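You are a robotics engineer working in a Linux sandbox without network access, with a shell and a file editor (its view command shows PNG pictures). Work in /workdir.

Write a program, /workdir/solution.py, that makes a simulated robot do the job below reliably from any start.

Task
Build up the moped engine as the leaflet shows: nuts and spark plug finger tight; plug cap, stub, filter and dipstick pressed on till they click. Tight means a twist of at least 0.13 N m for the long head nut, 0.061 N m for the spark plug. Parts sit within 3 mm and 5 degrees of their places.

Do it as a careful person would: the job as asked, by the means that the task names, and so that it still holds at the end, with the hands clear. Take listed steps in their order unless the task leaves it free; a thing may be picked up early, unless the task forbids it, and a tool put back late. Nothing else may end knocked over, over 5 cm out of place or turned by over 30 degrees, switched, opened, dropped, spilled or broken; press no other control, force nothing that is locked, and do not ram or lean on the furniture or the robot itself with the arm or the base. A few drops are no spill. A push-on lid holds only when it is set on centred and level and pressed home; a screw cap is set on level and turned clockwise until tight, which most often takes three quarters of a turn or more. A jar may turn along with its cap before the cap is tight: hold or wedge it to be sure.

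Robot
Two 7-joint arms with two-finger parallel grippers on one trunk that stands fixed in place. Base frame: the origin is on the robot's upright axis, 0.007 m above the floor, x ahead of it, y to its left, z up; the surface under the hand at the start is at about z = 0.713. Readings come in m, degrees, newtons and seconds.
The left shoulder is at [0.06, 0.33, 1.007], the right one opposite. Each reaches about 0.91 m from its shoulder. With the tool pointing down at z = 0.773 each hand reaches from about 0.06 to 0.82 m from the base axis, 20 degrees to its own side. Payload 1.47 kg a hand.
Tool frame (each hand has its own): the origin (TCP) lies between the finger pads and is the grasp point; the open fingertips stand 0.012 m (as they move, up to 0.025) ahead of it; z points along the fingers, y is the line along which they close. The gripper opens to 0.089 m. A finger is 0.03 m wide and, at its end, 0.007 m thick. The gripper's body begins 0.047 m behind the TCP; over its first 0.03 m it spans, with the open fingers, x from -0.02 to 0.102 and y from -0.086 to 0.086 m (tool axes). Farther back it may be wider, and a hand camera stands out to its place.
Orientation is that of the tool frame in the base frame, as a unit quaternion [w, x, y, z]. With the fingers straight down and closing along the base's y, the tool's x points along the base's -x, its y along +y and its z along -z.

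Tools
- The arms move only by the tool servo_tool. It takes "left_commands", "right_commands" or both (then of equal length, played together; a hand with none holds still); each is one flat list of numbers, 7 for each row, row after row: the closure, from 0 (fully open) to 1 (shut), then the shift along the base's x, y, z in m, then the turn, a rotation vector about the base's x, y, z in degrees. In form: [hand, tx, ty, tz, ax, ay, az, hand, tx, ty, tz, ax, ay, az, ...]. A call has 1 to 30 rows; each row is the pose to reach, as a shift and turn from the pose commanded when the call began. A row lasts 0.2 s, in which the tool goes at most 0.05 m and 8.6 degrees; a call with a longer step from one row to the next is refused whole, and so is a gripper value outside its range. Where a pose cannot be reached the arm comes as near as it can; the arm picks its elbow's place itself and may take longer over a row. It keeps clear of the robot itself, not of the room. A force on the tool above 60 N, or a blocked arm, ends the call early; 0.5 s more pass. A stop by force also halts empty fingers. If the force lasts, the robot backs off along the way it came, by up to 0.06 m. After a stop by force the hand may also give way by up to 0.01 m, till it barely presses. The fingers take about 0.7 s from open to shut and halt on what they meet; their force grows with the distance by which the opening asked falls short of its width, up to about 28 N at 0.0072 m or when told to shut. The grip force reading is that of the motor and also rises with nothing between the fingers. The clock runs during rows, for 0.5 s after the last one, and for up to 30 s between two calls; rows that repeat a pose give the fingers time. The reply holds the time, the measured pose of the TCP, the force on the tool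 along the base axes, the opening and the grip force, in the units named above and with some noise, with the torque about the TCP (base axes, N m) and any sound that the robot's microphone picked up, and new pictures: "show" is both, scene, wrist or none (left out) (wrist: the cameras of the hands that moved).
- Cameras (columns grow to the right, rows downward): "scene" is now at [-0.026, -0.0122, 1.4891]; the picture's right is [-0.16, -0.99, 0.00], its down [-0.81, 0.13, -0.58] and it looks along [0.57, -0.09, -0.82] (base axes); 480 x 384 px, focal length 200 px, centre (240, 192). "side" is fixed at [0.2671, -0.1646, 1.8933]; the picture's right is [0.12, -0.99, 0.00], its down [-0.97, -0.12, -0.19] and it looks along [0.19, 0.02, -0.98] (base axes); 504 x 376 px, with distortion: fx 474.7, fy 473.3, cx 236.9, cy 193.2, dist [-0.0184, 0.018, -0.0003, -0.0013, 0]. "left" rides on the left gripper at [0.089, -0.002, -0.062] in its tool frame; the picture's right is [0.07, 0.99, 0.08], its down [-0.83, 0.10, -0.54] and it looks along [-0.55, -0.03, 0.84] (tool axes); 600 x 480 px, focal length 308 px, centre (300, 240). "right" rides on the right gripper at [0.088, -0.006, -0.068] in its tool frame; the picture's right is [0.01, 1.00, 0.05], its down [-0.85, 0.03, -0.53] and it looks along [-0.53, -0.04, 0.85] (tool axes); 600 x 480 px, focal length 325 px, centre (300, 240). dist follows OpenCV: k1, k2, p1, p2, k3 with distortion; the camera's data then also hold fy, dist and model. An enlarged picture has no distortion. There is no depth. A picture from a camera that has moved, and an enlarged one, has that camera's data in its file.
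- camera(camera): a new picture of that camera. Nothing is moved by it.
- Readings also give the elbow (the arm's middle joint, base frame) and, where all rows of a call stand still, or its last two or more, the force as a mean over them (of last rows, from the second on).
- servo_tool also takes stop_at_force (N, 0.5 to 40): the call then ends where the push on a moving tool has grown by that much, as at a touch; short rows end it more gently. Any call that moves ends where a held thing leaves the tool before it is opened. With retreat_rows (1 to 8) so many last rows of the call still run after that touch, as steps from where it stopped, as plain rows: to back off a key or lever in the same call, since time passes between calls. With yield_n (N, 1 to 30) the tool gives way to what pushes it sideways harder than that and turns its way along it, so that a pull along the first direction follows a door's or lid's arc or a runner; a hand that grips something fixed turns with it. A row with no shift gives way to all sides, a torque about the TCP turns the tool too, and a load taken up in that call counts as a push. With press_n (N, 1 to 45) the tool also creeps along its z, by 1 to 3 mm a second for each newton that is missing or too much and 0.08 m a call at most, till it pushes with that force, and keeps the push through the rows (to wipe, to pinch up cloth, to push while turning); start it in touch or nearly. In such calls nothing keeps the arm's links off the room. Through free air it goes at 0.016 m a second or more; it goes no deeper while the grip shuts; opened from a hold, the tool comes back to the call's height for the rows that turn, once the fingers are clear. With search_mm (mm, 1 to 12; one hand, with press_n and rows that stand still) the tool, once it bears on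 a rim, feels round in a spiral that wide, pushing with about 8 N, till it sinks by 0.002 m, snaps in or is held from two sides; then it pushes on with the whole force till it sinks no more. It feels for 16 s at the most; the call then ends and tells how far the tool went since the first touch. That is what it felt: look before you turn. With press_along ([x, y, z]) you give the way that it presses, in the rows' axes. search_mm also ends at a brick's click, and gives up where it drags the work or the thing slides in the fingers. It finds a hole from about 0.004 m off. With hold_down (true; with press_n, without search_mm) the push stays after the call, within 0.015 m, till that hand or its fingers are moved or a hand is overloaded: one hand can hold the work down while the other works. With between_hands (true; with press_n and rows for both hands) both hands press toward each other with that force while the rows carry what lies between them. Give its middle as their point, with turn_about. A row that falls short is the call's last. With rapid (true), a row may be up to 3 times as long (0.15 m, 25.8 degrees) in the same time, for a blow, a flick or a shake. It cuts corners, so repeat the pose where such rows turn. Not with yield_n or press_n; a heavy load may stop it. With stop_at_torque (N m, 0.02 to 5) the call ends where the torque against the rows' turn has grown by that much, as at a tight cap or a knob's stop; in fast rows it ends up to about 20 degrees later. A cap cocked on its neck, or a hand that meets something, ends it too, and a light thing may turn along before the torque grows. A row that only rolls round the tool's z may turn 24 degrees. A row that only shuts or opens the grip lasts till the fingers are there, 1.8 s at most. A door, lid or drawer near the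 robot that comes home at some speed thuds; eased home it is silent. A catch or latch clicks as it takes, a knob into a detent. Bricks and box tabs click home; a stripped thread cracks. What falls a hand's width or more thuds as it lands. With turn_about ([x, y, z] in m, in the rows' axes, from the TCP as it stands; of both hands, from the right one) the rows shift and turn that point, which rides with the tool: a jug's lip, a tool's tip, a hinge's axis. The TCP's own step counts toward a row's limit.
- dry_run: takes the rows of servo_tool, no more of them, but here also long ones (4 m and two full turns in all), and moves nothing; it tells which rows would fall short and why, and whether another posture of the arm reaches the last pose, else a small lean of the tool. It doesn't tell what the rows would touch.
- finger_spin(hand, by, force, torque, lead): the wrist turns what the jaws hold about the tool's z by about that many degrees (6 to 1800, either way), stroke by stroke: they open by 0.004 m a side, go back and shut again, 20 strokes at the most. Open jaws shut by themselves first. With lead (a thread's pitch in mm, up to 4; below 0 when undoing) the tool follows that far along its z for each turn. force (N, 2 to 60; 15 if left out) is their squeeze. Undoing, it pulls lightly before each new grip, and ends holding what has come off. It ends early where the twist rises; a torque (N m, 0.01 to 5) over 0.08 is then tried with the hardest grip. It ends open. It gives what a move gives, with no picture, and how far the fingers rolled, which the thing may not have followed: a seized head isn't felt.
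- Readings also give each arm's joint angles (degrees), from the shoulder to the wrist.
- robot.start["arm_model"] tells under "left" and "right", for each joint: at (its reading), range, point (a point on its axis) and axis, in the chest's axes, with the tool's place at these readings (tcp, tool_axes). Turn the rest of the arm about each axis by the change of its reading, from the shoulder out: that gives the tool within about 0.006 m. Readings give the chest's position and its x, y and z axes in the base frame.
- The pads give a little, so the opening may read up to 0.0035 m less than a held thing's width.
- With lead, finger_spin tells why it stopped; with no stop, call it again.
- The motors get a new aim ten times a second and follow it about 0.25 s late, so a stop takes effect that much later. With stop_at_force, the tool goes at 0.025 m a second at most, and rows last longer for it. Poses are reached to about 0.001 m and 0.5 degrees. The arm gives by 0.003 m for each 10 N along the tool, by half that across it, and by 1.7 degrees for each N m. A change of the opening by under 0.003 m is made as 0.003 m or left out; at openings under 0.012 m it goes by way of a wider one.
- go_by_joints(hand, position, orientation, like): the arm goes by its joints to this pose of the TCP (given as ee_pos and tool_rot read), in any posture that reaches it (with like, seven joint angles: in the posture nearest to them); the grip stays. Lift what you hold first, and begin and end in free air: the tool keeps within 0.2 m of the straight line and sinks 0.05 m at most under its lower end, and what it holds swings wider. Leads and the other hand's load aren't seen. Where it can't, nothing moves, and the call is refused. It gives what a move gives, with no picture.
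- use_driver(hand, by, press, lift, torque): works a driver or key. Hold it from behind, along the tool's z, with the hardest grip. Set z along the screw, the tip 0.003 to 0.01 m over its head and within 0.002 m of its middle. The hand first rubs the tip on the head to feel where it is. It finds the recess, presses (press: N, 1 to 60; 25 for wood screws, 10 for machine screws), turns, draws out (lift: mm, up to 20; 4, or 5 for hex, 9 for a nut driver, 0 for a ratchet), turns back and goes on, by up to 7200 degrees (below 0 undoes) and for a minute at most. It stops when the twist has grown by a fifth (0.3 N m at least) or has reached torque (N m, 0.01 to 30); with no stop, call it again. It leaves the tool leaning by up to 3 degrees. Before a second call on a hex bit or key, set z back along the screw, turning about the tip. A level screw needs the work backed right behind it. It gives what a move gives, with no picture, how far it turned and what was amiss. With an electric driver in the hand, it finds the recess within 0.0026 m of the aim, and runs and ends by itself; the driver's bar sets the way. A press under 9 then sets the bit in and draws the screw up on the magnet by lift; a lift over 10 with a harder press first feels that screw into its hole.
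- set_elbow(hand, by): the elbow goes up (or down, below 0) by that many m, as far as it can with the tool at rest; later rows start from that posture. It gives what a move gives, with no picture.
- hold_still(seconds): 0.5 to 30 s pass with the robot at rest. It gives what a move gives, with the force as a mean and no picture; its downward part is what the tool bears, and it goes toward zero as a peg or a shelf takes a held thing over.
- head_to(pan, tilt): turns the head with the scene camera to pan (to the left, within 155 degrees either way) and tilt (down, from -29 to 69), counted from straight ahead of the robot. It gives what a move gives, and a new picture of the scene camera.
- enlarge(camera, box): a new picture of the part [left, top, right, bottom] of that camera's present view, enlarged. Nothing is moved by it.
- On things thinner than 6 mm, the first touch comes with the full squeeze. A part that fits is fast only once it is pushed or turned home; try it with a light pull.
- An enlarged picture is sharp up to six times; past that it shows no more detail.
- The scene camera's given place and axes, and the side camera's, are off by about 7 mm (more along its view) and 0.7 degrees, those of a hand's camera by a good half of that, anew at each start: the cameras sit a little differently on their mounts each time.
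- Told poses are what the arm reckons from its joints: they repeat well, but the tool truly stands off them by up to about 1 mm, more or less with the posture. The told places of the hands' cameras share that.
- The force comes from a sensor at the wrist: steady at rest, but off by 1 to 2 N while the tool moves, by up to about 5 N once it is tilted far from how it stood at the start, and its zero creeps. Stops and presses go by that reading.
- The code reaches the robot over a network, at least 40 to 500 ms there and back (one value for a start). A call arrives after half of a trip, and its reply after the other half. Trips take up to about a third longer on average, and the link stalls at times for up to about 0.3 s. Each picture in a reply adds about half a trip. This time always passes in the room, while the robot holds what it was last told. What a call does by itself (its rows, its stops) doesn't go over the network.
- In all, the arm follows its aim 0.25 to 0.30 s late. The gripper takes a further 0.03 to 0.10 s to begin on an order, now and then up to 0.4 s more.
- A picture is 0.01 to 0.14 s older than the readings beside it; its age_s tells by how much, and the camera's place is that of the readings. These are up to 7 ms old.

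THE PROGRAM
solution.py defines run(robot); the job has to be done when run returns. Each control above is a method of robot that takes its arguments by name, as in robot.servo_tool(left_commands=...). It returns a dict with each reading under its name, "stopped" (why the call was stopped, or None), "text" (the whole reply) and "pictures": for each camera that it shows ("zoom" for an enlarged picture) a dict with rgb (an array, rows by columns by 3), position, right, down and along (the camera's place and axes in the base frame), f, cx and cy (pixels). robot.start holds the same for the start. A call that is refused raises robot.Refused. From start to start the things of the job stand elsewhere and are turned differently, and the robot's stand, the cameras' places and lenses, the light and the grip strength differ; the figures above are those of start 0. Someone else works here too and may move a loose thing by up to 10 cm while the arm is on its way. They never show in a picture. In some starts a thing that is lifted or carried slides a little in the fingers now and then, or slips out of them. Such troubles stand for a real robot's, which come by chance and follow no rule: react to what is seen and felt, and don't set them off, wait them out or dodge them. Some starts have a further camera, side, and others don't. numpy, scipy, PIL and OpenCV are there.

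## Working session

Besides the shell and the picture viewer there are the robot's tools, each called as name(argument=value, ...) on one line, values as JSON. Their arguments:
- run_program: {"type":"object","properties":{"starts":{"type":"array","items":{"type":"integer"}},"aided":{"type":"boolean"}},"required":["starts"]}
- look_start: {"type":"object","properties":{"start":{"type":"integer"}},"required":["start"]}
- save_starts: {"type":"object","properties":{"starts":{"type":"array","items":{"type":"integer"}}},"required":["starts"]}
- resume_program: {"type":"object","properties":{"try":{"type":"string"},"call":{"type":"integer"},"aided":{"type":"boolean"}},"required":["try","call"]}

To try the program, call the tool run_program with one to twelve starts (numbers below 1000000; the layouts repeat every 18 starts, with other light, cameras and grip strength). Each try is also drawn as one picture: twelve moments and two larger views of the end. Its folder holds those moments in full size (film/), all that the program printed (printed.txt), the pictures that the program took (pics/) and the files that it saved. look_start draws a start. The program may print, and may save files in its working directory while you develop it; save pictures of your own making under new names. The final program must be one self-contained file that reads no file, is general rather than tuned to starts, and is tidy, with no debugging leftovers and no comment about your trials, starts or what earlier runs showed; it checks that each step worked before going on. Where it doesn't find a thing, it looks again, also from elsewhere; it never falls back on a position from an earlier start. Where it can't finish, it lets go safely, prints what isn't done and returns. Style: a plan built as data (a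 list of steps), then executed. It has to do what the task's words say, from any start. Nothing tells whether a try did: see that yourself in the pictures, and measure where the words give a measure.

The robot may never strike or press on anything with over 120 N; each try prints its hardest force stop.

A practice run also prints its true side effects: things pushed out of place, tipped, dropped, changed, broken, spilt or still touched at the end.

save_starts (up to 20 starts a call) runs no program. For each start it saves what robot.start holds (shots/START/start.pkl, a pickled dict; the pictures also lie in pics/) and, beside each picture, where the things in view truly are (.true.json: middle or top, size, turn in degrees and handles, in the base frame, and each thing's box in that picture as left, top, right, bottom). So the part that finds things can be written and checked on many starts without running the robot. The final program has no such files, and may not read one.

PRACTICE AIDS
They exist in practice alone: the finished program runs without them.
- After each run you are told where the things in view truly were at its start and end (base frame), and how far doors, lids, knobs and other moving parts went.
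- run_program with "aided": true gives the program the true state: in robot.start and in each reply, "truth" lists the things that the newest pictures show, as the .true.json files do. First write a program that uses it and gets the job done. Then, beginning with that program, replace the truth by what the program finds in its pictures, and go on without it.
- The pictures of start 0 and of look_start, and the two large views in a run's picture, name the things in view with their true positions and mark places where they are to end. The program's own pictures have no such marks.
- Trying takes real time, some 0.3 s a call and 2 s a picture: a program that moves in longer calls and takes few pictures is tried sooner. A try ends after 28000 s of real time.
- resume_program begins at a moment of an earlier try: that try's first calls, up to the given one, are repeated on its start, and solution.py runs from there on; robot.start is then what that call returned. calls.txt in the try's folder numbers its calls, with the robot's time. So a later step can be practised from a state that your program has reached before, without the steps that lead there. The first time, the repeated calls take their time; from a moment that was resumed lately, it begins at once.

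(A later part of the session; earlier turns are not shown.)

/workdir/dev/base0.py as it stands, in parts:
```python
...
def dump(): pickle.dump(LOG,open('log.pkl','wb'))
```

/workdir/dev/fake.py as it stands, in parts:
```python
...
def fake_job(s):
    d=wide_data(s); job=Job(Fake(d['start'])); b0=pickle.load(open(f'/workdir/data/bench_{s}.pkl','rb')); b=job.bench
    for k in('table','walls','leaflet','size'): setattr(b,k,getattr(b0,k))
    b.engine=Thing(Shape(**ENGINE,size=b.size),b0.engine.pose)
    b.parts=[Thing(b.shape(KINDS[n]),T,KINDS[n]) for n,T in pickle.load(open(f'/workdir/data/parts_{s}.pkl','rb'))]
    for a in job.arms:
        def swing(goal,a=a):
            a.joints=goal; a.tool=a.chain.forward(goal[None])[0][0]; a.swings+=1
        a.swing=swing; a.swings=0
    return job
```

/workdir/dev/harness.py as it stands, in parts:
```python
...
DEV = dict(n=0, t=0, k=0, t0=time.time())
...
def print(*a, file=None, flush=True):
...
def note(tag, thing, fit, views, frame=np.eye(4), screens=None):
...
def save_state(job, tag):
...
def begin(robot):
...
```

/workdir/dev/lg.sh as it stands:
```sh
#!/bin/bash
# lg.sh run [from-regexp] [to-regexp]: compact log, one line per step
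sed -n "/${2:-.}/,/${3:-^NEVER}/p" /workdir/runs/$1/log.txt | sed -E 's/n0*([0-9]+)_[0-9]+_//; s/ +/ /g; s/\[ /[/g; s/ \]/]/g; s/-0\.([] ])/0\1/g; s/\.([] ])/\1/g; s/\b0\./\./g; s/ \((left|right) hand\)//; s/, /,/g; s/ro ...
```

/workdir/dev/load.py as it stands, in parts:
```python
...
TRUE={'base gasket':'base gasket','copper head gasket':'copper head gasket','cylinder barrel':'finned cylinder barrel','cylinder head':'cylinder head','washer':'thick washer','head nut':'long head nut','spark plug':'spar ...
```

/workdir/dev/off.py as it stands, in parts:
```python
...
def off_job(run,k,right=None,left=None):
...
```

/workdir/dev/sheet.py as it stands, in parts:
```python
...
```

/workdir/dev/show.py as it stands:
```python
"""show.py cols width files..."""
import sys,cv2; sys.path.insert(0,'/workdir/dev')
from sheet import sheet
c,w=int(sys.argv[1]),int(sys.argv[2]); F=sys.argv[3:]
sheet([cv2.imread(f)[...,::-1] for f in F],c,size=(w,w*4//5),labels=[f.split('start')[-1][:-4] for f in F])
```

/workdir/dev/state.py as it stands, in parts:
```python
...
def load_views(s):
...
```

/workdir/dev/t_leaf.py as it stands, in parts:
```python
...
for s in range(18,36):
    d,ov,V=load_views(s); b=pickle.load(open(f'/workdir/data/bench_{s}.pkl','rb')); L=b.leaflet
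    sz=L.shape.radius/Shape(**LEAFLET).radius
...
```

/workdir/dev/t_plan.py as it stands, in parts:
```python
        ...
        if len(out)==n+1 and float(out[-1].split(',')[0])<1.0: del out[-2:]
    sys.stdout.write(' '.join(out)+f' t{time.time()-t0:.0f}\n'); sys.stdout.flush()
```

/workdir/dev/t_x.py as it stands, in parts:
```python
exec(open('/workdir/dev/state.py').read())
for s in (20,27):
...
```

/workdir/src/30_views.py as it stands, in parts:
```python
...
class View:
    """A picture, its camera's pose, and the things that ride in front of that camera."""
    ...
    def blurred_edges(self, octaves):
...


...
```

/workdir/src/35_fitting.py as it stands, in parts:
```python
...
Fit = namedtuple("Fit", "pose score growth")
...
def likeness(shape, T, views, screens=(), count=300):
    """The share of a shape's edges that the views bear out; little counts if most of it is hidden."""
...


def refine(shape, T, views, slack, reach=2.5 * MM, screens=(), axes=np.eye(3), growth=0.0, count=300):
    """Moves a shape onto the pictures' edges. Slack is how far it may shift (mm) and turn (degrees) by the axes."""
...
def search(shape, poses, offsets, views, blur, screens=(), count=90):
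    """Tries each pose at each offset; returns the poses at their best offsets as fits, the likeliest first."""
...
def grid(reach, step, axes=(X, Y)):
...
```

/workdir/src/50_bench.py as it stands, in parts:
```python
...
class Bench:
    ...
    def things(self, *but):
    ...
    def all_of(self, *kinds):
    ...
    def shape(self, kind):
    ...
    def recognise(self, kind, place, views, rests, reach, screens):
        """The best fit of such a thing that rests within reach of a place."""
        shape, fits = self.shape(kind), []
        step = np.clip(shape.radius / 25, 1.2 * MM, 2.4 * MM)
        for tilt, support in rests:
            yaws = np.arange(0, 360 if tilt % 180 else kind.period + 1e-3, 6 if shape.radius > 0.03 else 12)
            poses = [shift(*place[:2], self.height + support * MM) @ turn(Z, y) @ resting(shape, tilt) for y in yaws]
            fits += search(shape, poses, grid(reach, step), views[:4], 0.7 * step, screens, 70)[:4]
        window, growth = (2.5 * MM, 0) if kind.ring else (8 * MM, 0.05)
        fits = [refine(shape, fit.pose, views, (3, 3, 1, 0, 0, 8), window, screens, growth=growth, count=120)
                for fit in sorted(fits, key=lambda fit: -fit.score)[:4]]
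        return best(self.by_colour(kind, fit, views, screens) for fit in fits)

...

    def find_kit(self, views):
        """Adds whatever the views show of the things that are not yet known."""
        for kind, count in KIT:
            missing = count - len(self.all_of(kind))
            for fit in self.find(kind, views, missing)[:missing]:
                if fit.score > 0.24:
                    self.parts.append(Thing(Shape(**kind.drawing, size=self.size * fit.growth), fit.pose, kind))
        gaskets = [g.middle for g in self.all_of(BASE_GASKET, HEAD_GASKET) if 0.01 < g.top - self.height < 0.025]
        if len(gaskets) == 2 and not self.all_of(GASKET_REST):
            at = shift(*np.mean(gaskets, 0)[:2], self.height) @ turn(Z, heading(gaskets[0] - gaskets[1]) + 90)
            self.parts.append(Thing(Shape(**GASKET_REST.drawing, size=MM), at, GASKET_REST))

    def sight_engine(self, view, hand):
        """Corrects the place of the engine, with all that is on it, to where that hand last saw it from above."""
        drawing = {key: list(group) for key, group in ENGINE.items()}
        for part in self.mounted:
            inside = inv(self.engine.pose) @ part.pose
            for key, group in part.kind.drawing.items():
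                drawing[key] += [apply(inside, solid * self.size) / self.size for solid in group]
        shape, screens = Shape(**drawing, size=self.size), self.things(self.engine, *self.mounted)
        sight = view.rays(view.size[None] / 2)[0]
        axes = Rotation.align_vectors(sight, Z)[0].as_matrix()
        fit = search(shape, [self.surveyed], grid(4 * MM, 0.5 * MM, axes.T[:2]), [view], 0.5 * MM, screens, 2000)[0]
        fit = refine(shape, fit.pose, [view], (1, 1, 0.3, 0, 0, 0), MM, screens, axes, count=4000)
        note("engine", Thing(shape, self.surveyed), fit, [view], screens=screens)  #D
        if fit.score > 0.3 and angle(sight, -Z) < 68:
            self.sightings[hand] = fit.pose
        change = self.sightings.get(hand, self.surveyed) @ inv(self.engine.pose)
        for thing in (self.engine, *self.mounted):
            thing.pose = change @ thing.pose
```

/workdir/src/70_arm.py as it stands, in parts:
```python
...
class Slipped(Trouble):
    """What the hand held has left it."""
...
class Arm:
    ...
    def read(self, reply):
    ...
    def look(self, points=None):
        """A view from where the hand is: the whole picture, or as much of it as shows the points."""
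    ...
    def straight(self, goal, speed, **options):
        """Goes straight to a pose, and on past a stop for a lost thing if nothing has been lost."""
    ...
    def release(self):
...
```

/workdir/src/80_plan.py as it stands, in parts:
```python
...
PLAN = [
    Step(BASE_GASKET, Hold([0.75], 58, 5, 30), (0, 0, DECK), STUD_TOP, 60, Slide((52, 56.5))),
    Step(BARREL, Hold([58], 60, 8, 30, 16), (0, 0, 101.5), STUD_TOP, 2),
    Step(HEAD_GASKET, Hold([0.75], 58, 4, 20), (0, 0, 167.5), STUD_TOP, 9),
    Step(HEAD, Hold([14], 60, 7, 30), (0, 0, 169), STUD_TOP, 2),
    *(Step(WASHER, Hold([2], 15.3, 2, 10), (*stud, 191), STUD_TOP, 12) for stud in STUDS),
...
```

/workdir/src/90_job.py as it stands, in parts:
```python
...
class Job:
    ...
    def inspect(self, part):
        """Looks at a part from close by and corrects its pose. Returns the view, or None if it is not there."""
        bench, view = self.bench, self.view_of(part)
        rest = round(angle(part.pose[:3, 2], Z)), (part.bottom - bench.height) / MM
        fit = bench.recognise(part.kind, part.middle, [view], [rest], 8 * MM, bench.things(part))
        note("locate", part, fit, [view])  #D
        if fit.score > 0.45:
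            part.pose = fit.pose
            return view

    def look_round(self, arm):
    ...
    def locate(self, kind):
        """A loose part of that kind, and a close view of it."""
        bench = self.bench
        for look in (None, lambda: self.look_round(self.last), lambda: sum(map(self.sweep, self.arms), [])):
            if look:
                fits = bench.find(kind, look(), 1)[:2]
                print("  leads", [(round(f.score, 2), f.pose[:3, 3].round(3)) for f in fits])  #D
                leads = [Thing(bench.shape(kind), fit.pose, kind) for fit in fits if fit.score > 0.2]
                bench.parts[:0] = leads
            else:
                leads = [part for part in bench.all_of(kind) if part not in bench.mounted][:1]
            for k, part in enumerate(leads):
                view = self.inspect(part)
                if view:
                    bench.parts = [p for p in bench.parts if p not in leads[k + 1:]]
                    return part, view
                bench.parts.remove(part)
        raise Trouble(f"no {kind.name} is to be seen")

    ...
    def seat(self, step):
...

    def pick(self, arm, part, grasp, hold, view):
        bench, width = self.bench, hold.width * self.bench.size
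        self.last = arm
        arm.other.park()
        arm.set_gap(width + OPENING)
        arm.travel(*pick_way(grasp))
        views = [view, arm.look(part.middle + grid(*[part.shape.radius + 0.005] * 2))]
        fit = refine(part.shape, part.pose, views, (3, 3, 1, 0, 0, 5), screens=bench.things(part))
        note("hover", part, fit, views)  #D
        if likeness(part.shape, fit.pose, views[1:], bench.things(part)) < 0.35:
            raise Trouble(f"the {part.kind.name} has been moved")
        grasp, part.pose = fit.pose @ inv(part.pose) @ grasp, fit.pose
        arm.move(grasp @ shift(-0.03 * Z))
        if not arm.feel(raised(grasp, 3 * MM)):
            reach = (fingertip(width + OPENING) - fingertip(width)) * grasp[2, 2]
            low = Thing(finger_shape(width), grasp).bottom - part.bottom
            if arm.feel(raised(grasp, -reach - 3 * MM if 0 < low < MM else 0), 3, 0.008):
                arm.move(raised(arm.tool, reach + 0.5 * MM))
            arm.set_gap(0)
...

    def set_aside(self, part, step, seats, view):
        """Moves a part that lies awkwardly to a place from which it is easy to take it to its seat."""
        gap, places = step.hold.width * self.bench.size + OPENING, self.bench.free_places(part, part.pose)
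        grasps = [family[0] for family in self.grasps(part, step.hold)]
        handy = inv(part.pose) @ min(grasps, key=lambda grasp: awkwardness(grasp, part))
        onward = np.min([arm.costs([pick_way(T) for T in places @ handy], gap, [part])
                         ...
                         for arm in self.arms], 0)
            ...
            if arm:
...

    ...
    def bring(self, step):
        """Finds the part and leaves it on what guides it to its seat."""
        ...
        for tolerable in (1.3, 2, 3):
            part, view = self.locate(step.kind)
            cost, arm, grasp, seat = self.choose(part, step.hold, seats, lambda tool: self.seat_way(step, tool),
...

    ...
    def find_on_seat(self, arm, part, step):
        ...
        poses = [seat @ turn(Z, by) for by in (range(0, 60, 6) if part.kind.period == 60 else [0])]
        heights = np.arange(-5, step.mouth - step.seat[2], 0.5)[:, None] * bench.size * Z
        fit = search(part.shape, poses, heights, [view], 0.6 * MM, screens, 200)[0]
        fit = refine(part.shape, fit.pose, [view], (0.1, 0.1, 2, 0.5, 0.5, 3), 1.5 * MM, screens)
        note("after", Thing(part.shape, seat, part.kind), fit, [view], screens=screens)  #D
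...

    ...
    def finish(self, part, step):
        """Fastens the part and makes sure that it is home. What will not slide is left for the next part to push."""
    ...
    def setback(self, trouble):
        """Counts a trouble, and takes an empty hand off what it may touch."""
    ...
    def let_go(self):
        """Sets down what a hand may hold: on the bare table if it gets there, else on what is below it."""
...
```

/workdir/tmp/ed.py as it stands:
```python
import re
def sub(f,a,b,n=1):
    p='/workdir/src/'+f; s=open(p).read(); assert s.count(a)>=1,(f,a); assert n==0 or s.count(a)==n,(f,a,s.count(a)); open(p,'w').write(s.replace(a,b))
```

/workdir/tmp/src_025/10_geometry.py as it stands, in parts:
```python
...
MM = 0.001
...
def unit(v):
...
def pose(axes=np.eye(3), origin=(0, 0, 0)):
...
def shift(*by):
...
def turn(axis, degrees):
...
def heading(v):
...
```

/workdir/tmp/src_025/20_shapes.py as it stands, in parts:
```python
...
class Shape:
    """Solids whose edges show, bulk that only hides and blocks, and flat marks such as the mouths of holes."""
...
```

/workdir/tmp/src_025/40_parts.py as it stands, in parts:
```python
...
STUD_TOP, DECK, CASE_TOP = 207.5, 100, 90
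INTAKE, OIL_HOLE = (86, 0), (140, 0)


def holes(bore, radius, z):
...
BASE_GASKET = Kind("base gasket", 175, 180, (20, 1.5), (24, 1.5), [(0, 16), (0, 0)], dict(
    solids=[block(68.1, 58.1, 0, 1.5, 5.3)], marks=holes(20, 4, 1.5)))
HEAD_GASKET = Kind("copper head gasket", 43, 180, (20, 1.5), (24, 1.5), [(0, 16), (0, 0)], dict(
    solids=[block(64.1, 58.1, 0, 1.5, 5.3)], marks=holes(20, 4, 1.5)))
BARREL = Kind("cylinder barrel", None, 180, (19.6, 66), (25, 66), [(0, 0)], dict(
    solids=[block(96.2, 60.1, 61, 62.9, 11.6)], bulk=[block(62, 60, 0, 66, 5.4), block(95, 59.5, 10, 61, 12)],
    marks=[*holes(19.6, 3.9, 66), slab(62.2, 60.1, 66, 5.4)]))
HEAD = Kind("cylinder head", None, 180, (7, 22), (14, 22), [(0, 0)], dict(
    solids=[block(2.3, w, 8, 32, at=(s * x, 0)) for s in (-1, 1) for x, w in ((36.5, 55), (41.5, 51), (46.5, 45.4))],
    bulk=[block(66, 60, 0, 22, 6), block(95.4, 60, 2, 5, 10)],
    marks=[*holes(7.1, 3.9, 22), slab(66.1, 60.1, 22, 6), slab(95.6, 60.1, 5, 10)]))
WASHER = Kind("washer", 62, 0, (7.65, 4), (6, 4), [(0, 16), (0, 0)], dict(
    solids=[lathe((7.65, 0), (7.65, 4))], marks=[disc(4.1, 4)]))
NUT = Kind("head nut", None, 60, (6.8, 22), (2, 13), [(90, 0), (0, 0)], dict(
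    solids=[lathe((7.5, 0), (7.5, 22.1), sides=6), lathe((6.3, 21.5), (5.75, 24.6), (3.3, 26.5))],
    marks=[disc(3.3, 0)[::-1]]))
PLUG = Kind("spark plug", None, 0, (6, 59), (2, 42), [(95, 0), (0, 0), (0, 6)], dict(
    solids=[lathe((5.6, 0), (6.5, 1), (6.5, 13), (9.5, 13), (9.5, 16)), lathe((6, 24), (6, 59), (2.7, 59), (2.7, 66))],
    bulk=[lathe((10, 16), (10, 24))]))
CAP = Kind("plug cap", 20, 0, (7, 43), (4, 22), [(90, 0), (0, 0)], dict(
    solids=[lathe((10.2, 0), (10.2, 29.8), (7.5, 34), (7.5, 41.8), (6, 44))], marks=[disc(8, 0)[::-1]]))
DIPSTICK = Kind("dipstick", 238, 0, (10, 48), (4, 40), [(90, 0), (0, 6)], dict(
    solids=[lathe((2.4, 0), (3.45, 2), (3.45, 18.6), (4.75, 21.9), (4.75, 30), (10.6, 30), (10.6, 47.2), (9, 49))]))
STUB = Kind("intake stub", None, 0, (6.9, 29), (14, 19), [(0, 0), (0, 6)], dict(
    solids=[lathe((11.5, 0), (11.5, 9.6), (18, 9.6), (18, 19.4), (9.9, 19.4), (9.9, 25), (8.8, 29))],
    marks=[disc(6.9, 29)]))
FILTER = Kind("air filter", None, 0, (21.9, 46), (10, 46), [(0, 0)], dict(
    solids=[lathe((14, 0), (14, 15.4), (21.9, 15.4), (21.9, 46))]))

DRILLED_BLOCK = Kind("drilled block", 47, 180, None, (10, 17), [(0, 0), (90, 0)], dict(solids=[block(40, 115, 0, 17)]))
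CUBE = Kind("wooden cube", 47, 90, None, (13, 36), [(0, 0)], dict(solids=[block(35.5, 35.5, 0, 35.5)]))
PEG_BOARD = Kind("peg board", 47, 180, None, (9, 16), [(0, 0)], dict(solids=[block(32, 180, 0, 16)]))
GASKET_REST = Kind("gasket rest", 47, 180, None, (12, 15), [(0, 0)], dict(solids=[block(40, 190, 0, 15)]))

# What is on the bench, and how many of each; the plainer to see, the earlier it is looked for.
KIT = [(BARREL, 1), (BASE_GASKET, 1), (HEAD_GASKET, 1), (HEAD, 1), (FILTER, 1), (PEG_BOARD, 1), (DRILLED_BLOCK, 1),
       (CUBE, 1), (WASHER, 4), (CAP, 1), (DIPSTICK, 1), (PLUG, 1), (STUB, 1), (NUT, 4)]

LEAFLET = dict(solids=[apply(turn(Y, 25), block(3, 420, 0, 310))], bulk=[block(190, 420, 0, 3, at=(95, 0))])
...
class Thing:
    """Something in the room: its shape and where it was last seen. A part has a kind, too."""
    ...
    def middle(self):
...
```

View /workdir/tmp/a.png

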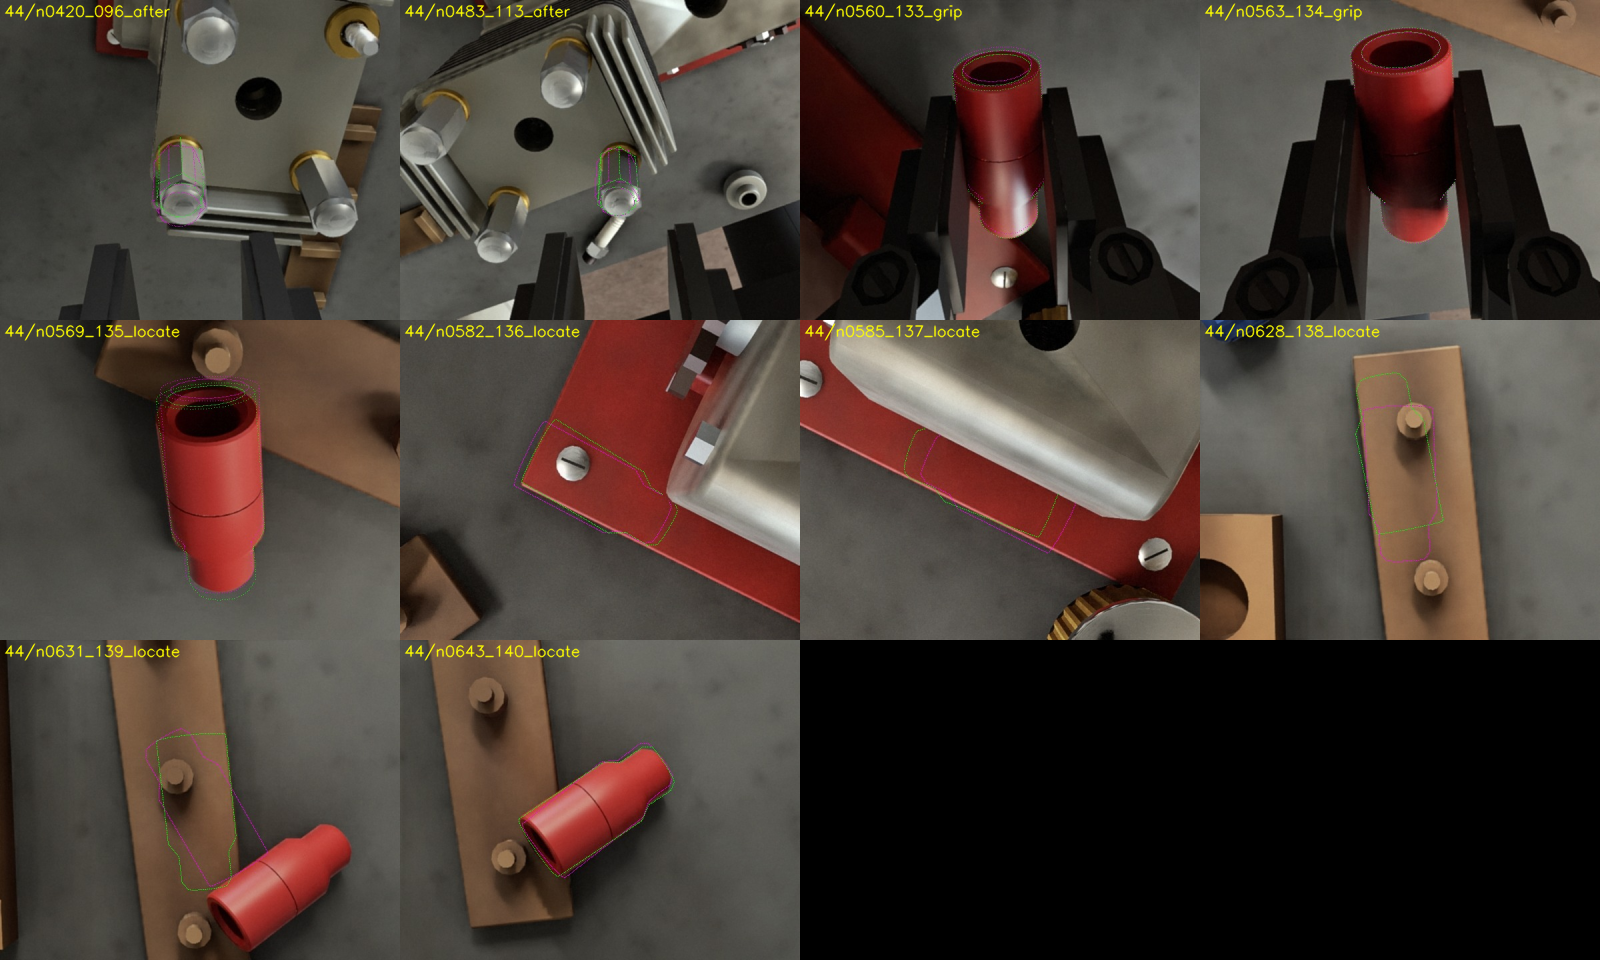

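```bash
cd /workdir && dev/lg.sh 026_start38 "STEP 1 " "STEP 2 "; sed -n 91,108p runs/026_start38/log.txt | cut -c1-120;  sed -n 201,210p runs/026_start38/log.txt | cut -c1-160; dev/lg.sh 026_start38 "STEP 13 "; dev/lg.sh 026_start44 "STEP 14 "
```

```text
STEP 1 cylinder barrel call 84 t 174.8 real 842;locate .94 [-.1 .4 .2];plan ((.12),'left',10,10);hover .90;[93] F;Trying again: the fingers did not get the cylinder barrel.;locate .13 [7.6 .4 .4];leads [((.86),array([.346,.157,.724])),((.13),array([.254,-.188,.724]))];locate .91 [-.2 .2 .4];plan ((.28),'left',10,10);hover .89;gripped 60.0 [0 .2 -.3];grip .85 [.5 .2 .2] [.1 .1 .1];engine .67 [.1 -.4 0];[126] F;low -3.5 felt [.2 0 -.1];grip .78 [.1 .3 -.1] [0 0 0];engine .75 [.2 .1 -.3];after .79 [.1 -.2 0] 1.0;
STEP 2 copper head gasket call 130 t 265.1 real 930;
STEP 6 washer call 228 t 455.9 real 1243
  n0232_048_locate 0.87 [-0.2  0.8  1.6] 
  plan (np.float64(0.7), 'right', 10, 10)
  n0236_049_hover 0.52 [-0. -0. -0.] 
Trying again: the washer has been moved.
  n0240_050_locate 0.90 [-0.2 -0.2  1.2] 
  plan (np.float64(0.72), 'right', 10, 10)
  n0244_051_hover 0.54 [-0.   0.   0.4] 
Trying again: the washer has been moved.
  n0248_052_locate 0.91 [ 0.8 -0.2  0.5] 
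  plan (np.float64(0.7), 'right', 10, 10)
  n0252_053_hover 0.56 [ 0.   0.  -1.1] 
Trying again: the washer has been moved.
  n0255_054_locate 0.93 [ 0.8 -0.2 -0.2] 
  plan (np.float64(0.61), 'right', 10, 10)
  n0258_055_hover 0.80 [-0.1 -0.1 -4.5] 
  gripped 14.7 [ 0.2 -0.2 -2.9]
  [264] go_by_joints REFUSED it found no way there; nothing moved [ 21.  16.   4. 108. -80.  22.  33.] [array([  -4.,   
  [455] row 17 (right hand): F
  n0460_103_locate 0.82 [-2.7 -3.6  0.5] 
  plan (np.float64(0.89), 'right', 54, 36)
  n0463_104_hover 0.50 [-0.1  0.  -0.7] 
Trying again: the head nut has been moved.
  n0468_105_locate 0.63 [0.4 0.4 0.2] 
  plan (np.float64(1.02), 'left', 54, 36)
  n0474_106_hover 0.64 [-0.   0.  -0.3] 
  [477] row 4 (left hand): F
  gripped 15.0 [ 0.2  0.2 -0.1]

STEP 13 plug cap call 559 t 1775.9 real 2870;locate .96 [.2 .7 .1];plan ((1.55),'left',20,70);aside .22 0 .15 left 0;hover .86;gripped 20.2 [-.3 -.5 .2];grip .68 [-.6 .6 .4] [0 -.7 0];grip .67 [-.1 0 .3] [0 -.3 0];[576] F;locate .96 [1.4 -2.6 -.1];plan ((.87),'left',54,36);hover .93;gripped 20.2 [-.3 .2 -.2];grip .75 [.9 .5 -1.4] [.5 -.6 -.3];engine .51 [.6 -.5 -.3];[598] F;low -3.5 felt [-.7 -.5 .3];grip .79 [.1 .4 -.1] [-.5 -.5 .4];engine .59 [.5 -.7 -.6];after .86 [.1 -.1 0] .3;[606] F;touched [.3 .1 1];pressed 15 [.4 -.4 .8] [-2 1 13];pressed 30 [-.1 -.1 .6] [-3 2 27];[609] heard: snap;pressed 45 [-.3 .1 -.4] [-4 2 42];sunk 1.1;engine .60 [.6 -.7 -.4];after .86 [.1 -.1 -.6] .5;
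STEP 14 intake stub call 612 t 1887.6 real 3038;locate .90 [0 1.1 -1.2];plan ((.22),'right',10,10);hover .75;gripped 35.2 [.1 .1 -.1];grip .64 [-.6 .1 .7] [.2 -.7 -.1];engine .61 [0 -.3 -.3];[631] F;low -2.5 felt [0 .4 1.8];grip .67 [-.2 0 .1] [.2 .1 -.2];engine .84 [.4 .8 .4];after .77 [0 -.1 -.4] .5;[639] F;touched [-.1 .3 1.7];pressed 15 [.4 .8 1.5] [-2 -3 13];pressed 30 [.4 .8 1.3] [-3 -4 27];[642] heard: snap;pressed 45 [-.3 .4 .4] [-3 -4 42];sunk .9;engine .86 [.3 .2 .2];after .86 [0 0 -.2] .1;
STEP 15 dipstick call 645 t 1952.7 real 3112;locate .81 [.4 .2 .6];plan ((1.29),'right',54,36);POSTURE [-32.047,.319,24.65,142.372,-63.379,-.146,95.309] [9.9,.2,-17.0,142.4,-62.4,.1,94.6];POSTURE [-92.493,.538,50.0,148.845,-114.559,-61.792,35.419] [-8.9,.3,-33.7,149.1,-114.1,-62.2,34.9];hover .79;gripped 20.8 [-.5 0 .4];[660] go_by_joints REFUSED;[661] go_by_joints REFUSED;grip .74 [.2 .2 -.9] [-.5 .8 .4];engine .56 [-.6 .3 .2];[670] F;low 3.5 felt [0 -.1 4.6];grip .47 [-.1 -.1 -.2] [.1 -1 -.1];engine .68 [0 .3 .1];after .77 [0 .1 1.5] .6;[678] F;touched [.4 .2 .4];pressed 15 [.5 .3 .2] [-2 -3 13];pressed 30 [.5 .1 0] [-3 -4 27];[681] heard: snap;pressed 45 [.2 -.2 -1.3] [-3 -4 42];sunk 1.2;engine .67 [-.1 .2 .3];after .77 [0 0 .2] .2;
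STEP 16 air filter call 684 t 2038.0 real 3206;locate .96 [-.9 -.1 -.9];plan ((.34),'right',20,20);hover .94;gripped 43.1 [.1 -.6 0];grip .87 [.2 -.6 -1.7] [.2 -.4 0];engine .66 [-.3 -1.1 -.1];[703] F;low -3.5 felt [-.2 .4 2.5];grip .88 [-.1 .3 .2] [-.2 .3 -.1];engine .64 [.2 -.9 0];after .83 [-.2 0 1.5] .6;[711] F;touched [.4 .4 .8];pressed 15 [.8 .9 .3] [-1 -3 13];pressed 30 [1.7 1 -.7] [-2 -4 27];[714] heard: snap;pressed 45 [-.5 .2 -1.2] [-3 -4 42];sunk 1.4;engine .64 [.2 -.6 0];after .80 [-.2 0 -.1] .8;DONE 718 2110.9;

STEP 14 intake stub call 674 t 2111.8 real 3043;locate .86 [.7 .3 -.1];plan ((.14),'left',10,10);hover .84;gripped 35.2 [-.4 .1 .3];grip .57 [-.2 -.3 -.5] [-.4 -.5 .3];engine .66 [.6 -.4 -.1];[693] F;low -1.5 felt [.3 .3 1.4];grip .68 [-.1 .1 0] [0 .1 .1];engine .86 [.5 .5 .5];after .77 [0 -.2 .1] .1;[701] F;touched [.5 -.2 1.2];pressed 15 [.8 -.2 .9] [-3 2 13];[703] heard: snap;pressed 30 [.1 0 -.2] [-4 2 27];sunk 1.4;engine .87 [.7 1 .5];after .73 [.1 -.1 -1.3] .4;
STEP 15 dipstick call 706 t 2175.8 real 3109;locate .79 [.7 -.3 -.2];plan ((2.79),'left',0,90);aside .67 0 .54 left 10;hover .82;gripped 20.8 [.1 .2 .3];grip .84 [-.3 -.2 -.2] [.1 .4 -.1];grip .82 [.2 -.4 -.2] [0 -.3 0];[722] F;locate .80 [2.3 1 .5];plan ((.85),'left',54,36);hover .76;gripped 21.0 [.2 .2 .2];grip .76 [-.8 0 .7] [-.1 -.1 .2];engine .55 [.4 0 .1];low 3.5 felt [.1 .2 4.2];grip .66 [.1 0 .4] [-.1 -.1 .1];engine .71 [.5 .3 .2];after .76 [.1 0 1.4] .5;[750] F;touched [.3 -.6 .7];[751] heard: snap;pressed 15 [.3 -.3 -1] [-3 2 13];sunk 1.4;engine .71 [.6 .3 .1];after .75 [.1 0 0] .4;
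STEP 16 air filter call 754 t 2278.9 real 3215;locate .95 [.1 -.1 -.8];plan ((.41),'left',0,0);hover .87;gripped 43.0 [-.2 .1 .8];grip .72 [.7 0 -.9] [-.4 -.7 -.2];engine .77 [.7 .2 .2];[774] F;low -3.5 felt [-.3 -.3 1.7];grip .73 [-.4 -.2 0] [-.1 -.1 -.3];engine .63 [.6 .2 0];after .81 [-.1 -.1 1.9] .3;[782] F;touched [.7 -.1 .4];pressed 15 [1 -.3 0] [-2 1 13];pressed 30 [.9 -.2 -.1] [-3 2 27];[785] heard: snap;pressed 45 [.3 -.1 -1.3] [-4 2 42];sunk 1.0;engine .63 [.6 .3 0];after .81 [0 -.1 .4] .5;DONE 790 2353.9;
```

```bash
cd /workdir && python3 dev/show.py 4 400 runs/026_start38/n0{232,236,255,258,460,463,468,474}_*.jpg
```

```text
(no output)
```

View /workdir/tmp/a.png

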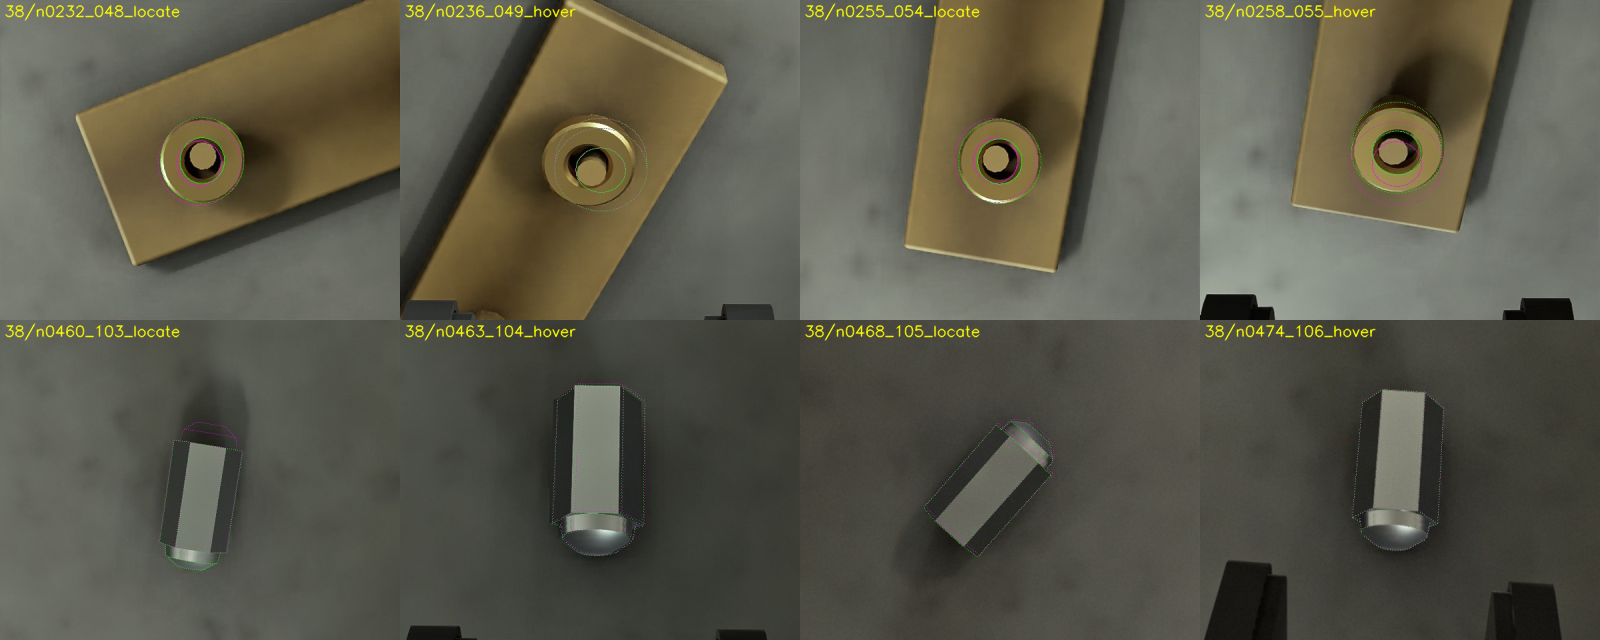

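```bash
cd /workdir && cat > tmp/e1.py <<'EOF'
exec(open('/workdir/tmp/ed.py').read())
sub('50_bench.py','''        fits = [refine(shape, fit.pose, views, (3, 3, 1, 0, 0, 8), window, screens, growth=growth, count=120)
''','''        slack = 3, 3, 1 if len(views) > 1 else 0.1, 0, 0, 8
        fits = [refine(shape, fit.pose, views, slack, window, screens, growth=growth, count=120)
''')
s=open('/workdir/src/50_bench.py').read()
a=s.index('    def find_kit('); b=s.index('    def sight_engine')
s=s[:a]+'''    def find_kit(self, views):
        """Finds the things on the table. A rack with its whole load on it is known by that load."""
        for kind, count in KIT:
            load = np.array([p.middle for p in self.all_of(*RACKS.get(kind.name, ())) if p.bottom > self.height + 0.01])
            if kind.name in RACKS and len(load) == len(RACKS[kind.name]):
                along = np.linalg.svd(load - load.mean(0))[2][0]
                fits = [Fit(shift(*load.mean(0)[:2], self.height) @ turn(Z, heading(along) + 90), 1, 1)]
            else:
                fits = self.find(kind, views, count)[:count]
            self.parts += [Thing(Shape(**kind.drawing, size=self.size * fit.growth), fit.pose, kind)
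                           for fit in fits if fit.score > 0.24]

'''+s[b:]
open('/workdir/src/50_bench.py','w').write(s)
sub('40_parts.py','''KIT = [(BARREL, 1), (BASE_GASKET, 1), (HEAD_GASKET, 1), (HEAD, 1), (FILTER, 1), (PEG_BOARD, 1), (DRILLED_BLOCK, 1),
       (CUBE, 1), (WASHER, 4), (CAP, 1), (DIPSTICK, 1), (PLUG, 1), (STUB, 1), (NUT, 4)]
''','''KIT = [(BARREL, 1), (BASE_GASKET, 1), (HEAD_GASKET, 1), (GASKET_REST, 1), (HEAD, 1), (FILTER, 1), (WASHER, 4),
       (PEG_BOARD, 1), (DRILLED_BLOCK, 1), (CUBE, 1), (CAP, 1), (DIPSTICK, 1), (PLUG, 1), (STUB, 1), (NUT, 4)]
RACKS = {GASKET_REST.name: [BASE_GASKET, HEAD_GASKET], PEG_BOARD.name: 4 * [WASHER]}
''')
sub('90_job.py','''Returns the view, or None if it is not there."""''','''Tells whether it is there."""''')
sub('90_job.py','''            part.pose = fit.pose
            return view
''','''            part.pose = fit.pose
        return fit.score > 0.45
''')
sub('90_job.py','"""A loose part of that kind, and a close view of it."""','"""A loose part of that kind, just seen from close by."""')
sub('90_job.py','''                view = self.inspect(part)
                if view:
''','''                if self.inspect(part):
''')
sub('90_job.py','return part, view','return part')
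sub('90_job.py','hold, view)','hold)',0)
sub('90_job.py','seats, view)','seats)',0)
sub('90_job.py','part, view = self.locate','part = self.locate')
sub('90_job.py','''        views = [view, arm.look(part.middle + grid(*[part.shape.radius + 0.005] * 2))]
        fit = refine(part.shape, part.pose, views, (3, 3, 1, 0, 0, 5), screens=bench.things(part))
        note("hover", part, fit, views)  #D
        if likeness(part.shape, fit.pose, views[1:], bench.things(part)) < 0.35:
''','''        views, screens = [arm.look(part.middle + grid(*[part.shape.radius + 0.005] * 2))], bench.things(part)
        fit = search(part.shape, [part.pose], grid(4 * MM, 0.5 * MM), views, 0.5 * MM, screens, 200)[0]
        fit = refine(part.shape, fit.pose, views, (2, 2, 0.2, 0, 0, 5), 1.5 * MM, screens)
        note("hover", part, fit, views)  #D
        if fit.score < 0.38:
''')
sub('90_job.py','''        heights = np.arange(-5, step.mouth - step.seat[2], 0.5)[:, None] * bench.size * Z
        fit = search(part.shape, poses, heights, [view], 0.6 * MM, screens, 200)[0]
''','''        heights = np.arange(-4, step.mouth - step.seat[2], 0.5)[:, None, None] * bench.size * Z
        offsets = heights + grid(1.2 * MM, 0.4 * MM, [unit(np.cross(seat[:3, 3] - view.eye, Z))])
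        fit = search(part.shape, poses, offsets.reshape(-1, 3), [view], 0.6 * MM, screens, 200)[0]
''')
EOF
python3 tmp/e1.py; cat > dev/t_find.py <<'EOF'
exec(open('/workdir/dev/state.py').read())
cv2.setNumThreads(1)
TRUE.update({'drilled block':'drilled wooden block','wooden cube':'dipstick block','peg board':'washer peg board','gasket rest':'gasket rest'})
for s in map(int,sys.argv[1:]):
    d,ov,V=load_views(s); t0=time.time(); b=pickle.load(open(f'data/bench_{s}.pkl','rb')); out=str(s); FF={}; f0=b.find
    def find(kind,v,n): FF[kind.name]=f0(kind,v,n); return FF[kind.name]
    b.find=find; b.find_kit(V)
    for kind,n in KIT:
        F=FF.get(kind.name,[Fit(0,1,1)]); P=b.all_of(kind); tr=[t['centre'] for t in d['truth'] if t['name']==TRUE[kind.name]]
        err=max([min(norm(p.middle-t) for p in P) for t in tr]+[0]) if P else 1
        if err>.004 or not F or F[:n][-1].score<.3 or (len(F)>n and F[n].score>F[n-1].score-.15): out+=f" | {kind.name.split()[-1][:4]} {F[:n][-1].score if F else 0:.2f}/{F[n].score if len(F)>n else 0:.2f}"+(f' ERR {err*1000:.0f}' if err>.004 else '')
    print(out.replace('0.','.'),f't{time.time()-t0:.0f}',flush=True)
    pickle.dump([(t.kind.name,t.pose) for t in b.parts],open(f'data/parts_{s}.pkl','wb'))
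EOF
export OMP_NUM_THREADS=1 OPENBLAS_NUM_THREADS=1; timeout 570 dev/par.sh dev/t_find.py
```

```text
18 | wash .50/.37 t45
19 | wash .55/.45 t39
20 | wash .58/.45 | nut .47/.18 ERR 5 t36
21 t44
22 | wash .65/.60 t41
23 t37
24 t37
25 t39
26 | wash .57/.48 t35
27 | nut .42/.36 ERR 145 t46
28 | plug .37/.27 | nut .38/.25 ERR 4 t48
29 t36
30 | wash .47/.44 ERR 44 | plug .42/.28 t42
31 | wash .47/.44 ERR 44 | bloc .84/.70 t40
32 | wash .58/.49 | stub .50/.05 ERR 6 t35
33 | wash .55/.48 t36
34 | wash .58/.51 ERR 44 t39
35 | wash .56/.50 t37
```

```bash
cd /workdir && cat > dev/t_x.py <<'EOF'
exec(open('/workdir/dev/off.py').read())
for r in ('026_start44','026_start38'):
    job=off_job(r,0)
    print([(p.kind.name[-5:],p.middle.round(3).tolist(),round(heading(p.pose[:,0]))) for p in job.bench.parts if p.kind.hue==47])
EOF
python3 dev/t_x.py; cat dev/load.py; ls runs/026_start44/pics | head -30 | tr '\n' ' '; cat runs/026_start44/pics/0*4_right.json | head -c 700
```

```text
[('board', [0.418, 0.306, 0.732], 174), ('block', [0.489, -0.194, 0.731], 146), (' cube', [0.646, -0.268, 0.741], 49), (' rest', [0.412, 0.306, 0.73], -178)]
[('board', [0.294, -0.182, 0.726], 171), ('block', [0.416, -0.131, 0.734], 132), (' cube', [0.509, -0.262, 0.743], 16), (' rest', [0.334, 0.304, 0.732], 166)]
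import glob,sys,pickle,time,os
os.environ['OPENBLAS_NUM_THREADS']=os.environ['OMP_NUM_THREADS']='1'
sys.path.insert(0,'/workdir/dev')
from sheet import sheet
for f in sorted(glob.glob('/workdir/src/*.py')): exec(compile(open(f).read(),f,'exec'))
np.set_printoptions(suppress=True,linewidth=170,precision=4)
def survey_data(s): return pickle.load(open(f'/workdir/data/survey_{s}.pkl','rb'))
CAL=pickle.load(open('/workdir/data/cal.pkl','rb')) if os.path.exists('/workdir/data/cal.pkl') else {}
def mkview(s,c):
    v=View(c,told_pose(c)@CAL[s,c['cam']]['fix']); v.tool=told_pose(c)@inv(CAL[s,c['cam']]['mount']); v.c=c; return v
def draw(view,items,n=500,screens=(),up=1,gain=1):
    im=np.clip(view.rgb*float(gain),0,255).astype('u1')
    if up>1: im=cv2.resize(im,None,fx=up,fy=up,interpolation=cv2.INTER_CUBIC)
    for k,(shape,T) in enumerate(items):
        for u,v in outline(shape,T,view,n,screens)[1]*up: im[int(v),int(u)]=[(0,255,0),(255,255,0),(0,255,255),(255,0,255)][k%4]
    return im
def plane_view(view,origin,ax,ay,half,res=0.1,gridmm=5):
    """picture resampled on a plane, mm grid"""
    a=np.arange(-half[0],half[0],res); b=np.arange(half[1],-half[1],-res)
    P=np.asarray(origin)+MM*(a[None,:,None]*ax+b[:,None,None]*ay); im=sample(view.rgb,view.project(P)).copy()
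    for t in np.arange(-300,300,gridmm):
        i=int(round((t+half[0])/res)); j=int(round((half[1]-t)/res)); col=(255,255,0) if t==0 else (0,255,255) if t%(2*gridmm)==0 else (0,160,0)
        if 0<=i<im.shape[1]: im[::5,i]=col
        if 0<=j<im.shape[0]: im[j,::5]=col
    return im
def geo4():
    L=pickle.load(open('/workdir/tmp/geo4.pkl','rb')); fix=calibrate([View(c,told_pose(c)) for c in L[:10]])[0]
    return [View(c,told_pose(c)@fix) for c in L]
def tri(*obs):
    A=0;b=0
    for v,uv in obs:
        d=v.rays(np.array([uv],float))[0]; M=np.eye(3)-np.outer(d,d); A=A+M; b=b+M@v.eye
    P=np.linalg.solve(A,b); return P
def onz(v,uv,z):
    d=v.rays(np.array([uv],float))[0]; return v.eye+d*(z-v.eye[2])/d[2]
def wide_data(s): return pickle.load(open(f'/workdir/data/wide_{s}.pkl','rb'))
TRUE={'base gasket':'base gasket','copper head gasket':'copper head gasket','cylinder barrel':'finned cylinder barrel','cylinder head':'cylinder head','washer':'thick washer','head nut':'long head nut','spark plug':'spark plug','plug cap':'spark plug cap','dipstick':'oil dipstick','intake stub':'intake stub','air filter':'air filter'}
000_left.json 000_left.png 000_right.json 000_right.png 000_scene.json 000_scene.png 000_side.json 000_side.png 001_scene.json 001_scene.png 005_scene.json 005_scene.png 010_right.json 010_right.png 014_right.json 014_right.png 016_right.json 016_right.png 019_right.json 019_right.png 021_right.json 021_right.png 024_right.json 024_right.png 027_right.json 027_right.png 029_right.json 029_right.png 036_left.json 036_left.png {"position": [0.6338, -0.4142, 1.1519], "right": [-0.0415, -0.999, -0.0196], "down": [-0.9985, 0.0421, -0.0351], "along": [0.0359, 0.0181, -0.9992], "f": 374.0, "cx": 300.0, "cy": 240.0, "age_s": 0.036}{"position": [0.3721, -0.2172, 1.1509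], "right": [0.386, 0.9225, 0.0063], "down": [0.8124, -0.3432, 0.4715], "along": [0.4371, -0.1769, -0.8819], "f": 374.0, "cx": 300.0, "cy": 240.0, "age_s": 0.025}{"position": [0.4072, 0.1315, 0.9834], "right": [0.0215, -0.9989, -0.0429], "down": [-0.5463, 0.0242, -0.8372], "along": [0.8373, 0.0415, -0.5452], "f": 374.0, "cx": 300.0, "cy": 240.0, "age_s": 0.054}
```

```bash
cd /workdir && cat > tmp/e1.py <<'EOF'
exec(open('/workdir/tmp/ed.py').read())
sub('50_bench.py','''                fits = self.find(kind, views, count)[:count]
''','''                fits = self.find(kind, views, count)
                fits = max(itertools.combinations(fits, min(count, len(fits))),
                           key=lambda some: sum(fit.score for fit in some) + (kind is WASHER and self.on_pegs(some)))
''')
sub('50_bench.py','''    def find_kit(''','''    def on_pegs(self, fits):
        """Whether the fits are spread out as the peg board's pegs are."""
        places = np.reshape([fit.pose[:2, 3] for fit in fits], (-1, 2)) / self.size
        return len(fits) == 4 and np.allclose(np.linalg.svd(places - places.mean(0))[1], (norm(PEGS), 0), atol=4)

    def find_kit(''')
sub('40_parts.py','''INTAKE, OIL_HOLE = (86, 0), (140, 0)
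''','''INTAKE, OIL_HOLE = (86, 0), (140, 0)
PEGS = (-69, -23, 23, 69)
''')
EOF
python3 tmp/e1.py; export OMP_NUM_THREADS=1 OPENBLAS_NUM_THREADS=1; (python3 dev/t_find.py 30 31 > tmp/o1 & python3 dev/t_find.py 34 22 > tmp/o2; wait; cat tmp/o1 tmp/o2)
cat >> dev/harness.py <<'EOF'
import fcntl, ctypes, os
cv2.setNumThreads(1)
def _gate(first, last):
    f0, f1 = getattr(Bench, first), getattr(Job, last)
    def a(*args):
        if not DEV.get('lock'): DEV['lock'] = open(f'/tmp/gate{os.getpid() // 7 % 3}', 'w'); fcntl.flock(DEV['lock'], fcntl.LOCK_EX)
        return f0(*args)
    def b(*args):
        try: return f1(*args)
        finally: View.blurred_edges.cache_clear(); ctypes.CDLL('libc.so.6').malloc_trim(0); DEV.get('lock') and DEV.pop('lock').close()
    setattr(Bench, first, a); setattr(Job, last, b)
_gate('find_engine', 'survey')
EOF
cat > dev/m_drop.py <<'EOF'
def run(robot):
    job = begin(robot); rng = np.random.default_rng(int(robot.start['left_ee_pos'][0] * 1e4)); pick = Job.pick; done = set()
    def dropping(self, arm, part, grasp, hold):
        pick(self, arm, part, grasp, hold); k = len(self.bench.mounted)
        if k not in done:
            done.add(k); by = np.r_[rng.normal(0, 0.012, 2), rng.uniform(0, 0.11)]
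            arm.straight(shift(by) @ arm.tool, 0.15); arm.release(); print('  DROPPED', (by / MM).round(), part.middle.round(3))
            raise Slipped('dropped')
    Job.pick = dropping
    for k, step in enumerate(PLAN):
        if type(step.fasten) is Screw and k != 12: step = step._replace(fasten=None, seat=(*step.seat[:2], step.seat[2] + 6), loose=2)
        print(f"STEP {k} {step.kind.name} call {DEV['n']} t {DEV['t']} real {time.time() - DEV['t0']:.0f}", flush=True)
        job.setbacks = 0
        try:
            while job.setbacks < 4:
                try: job.finish(job.bring(step), step); break
                except Trouble as ex: job.setback(ex); job.let_go()
            else:
                print('TROUBLE gave up'); job.bench.mounted.append(Thing(job.bench.shape(WASHER), job.bench.engine.pose @ shift(0.03 * Z), WASHER))
        except Exception: print('CRASH', traceback.format_exc()); return
        save_state(job, k + 1)
EOF
python3 dev/build.py dev/m_drop.py
```

```text
30 | wash .47/.44 | plug .42/.28 t42
31 | wash .47/.44 t42
34 | wash .58/.51 t43
22 | wash .65/.60 t44
```

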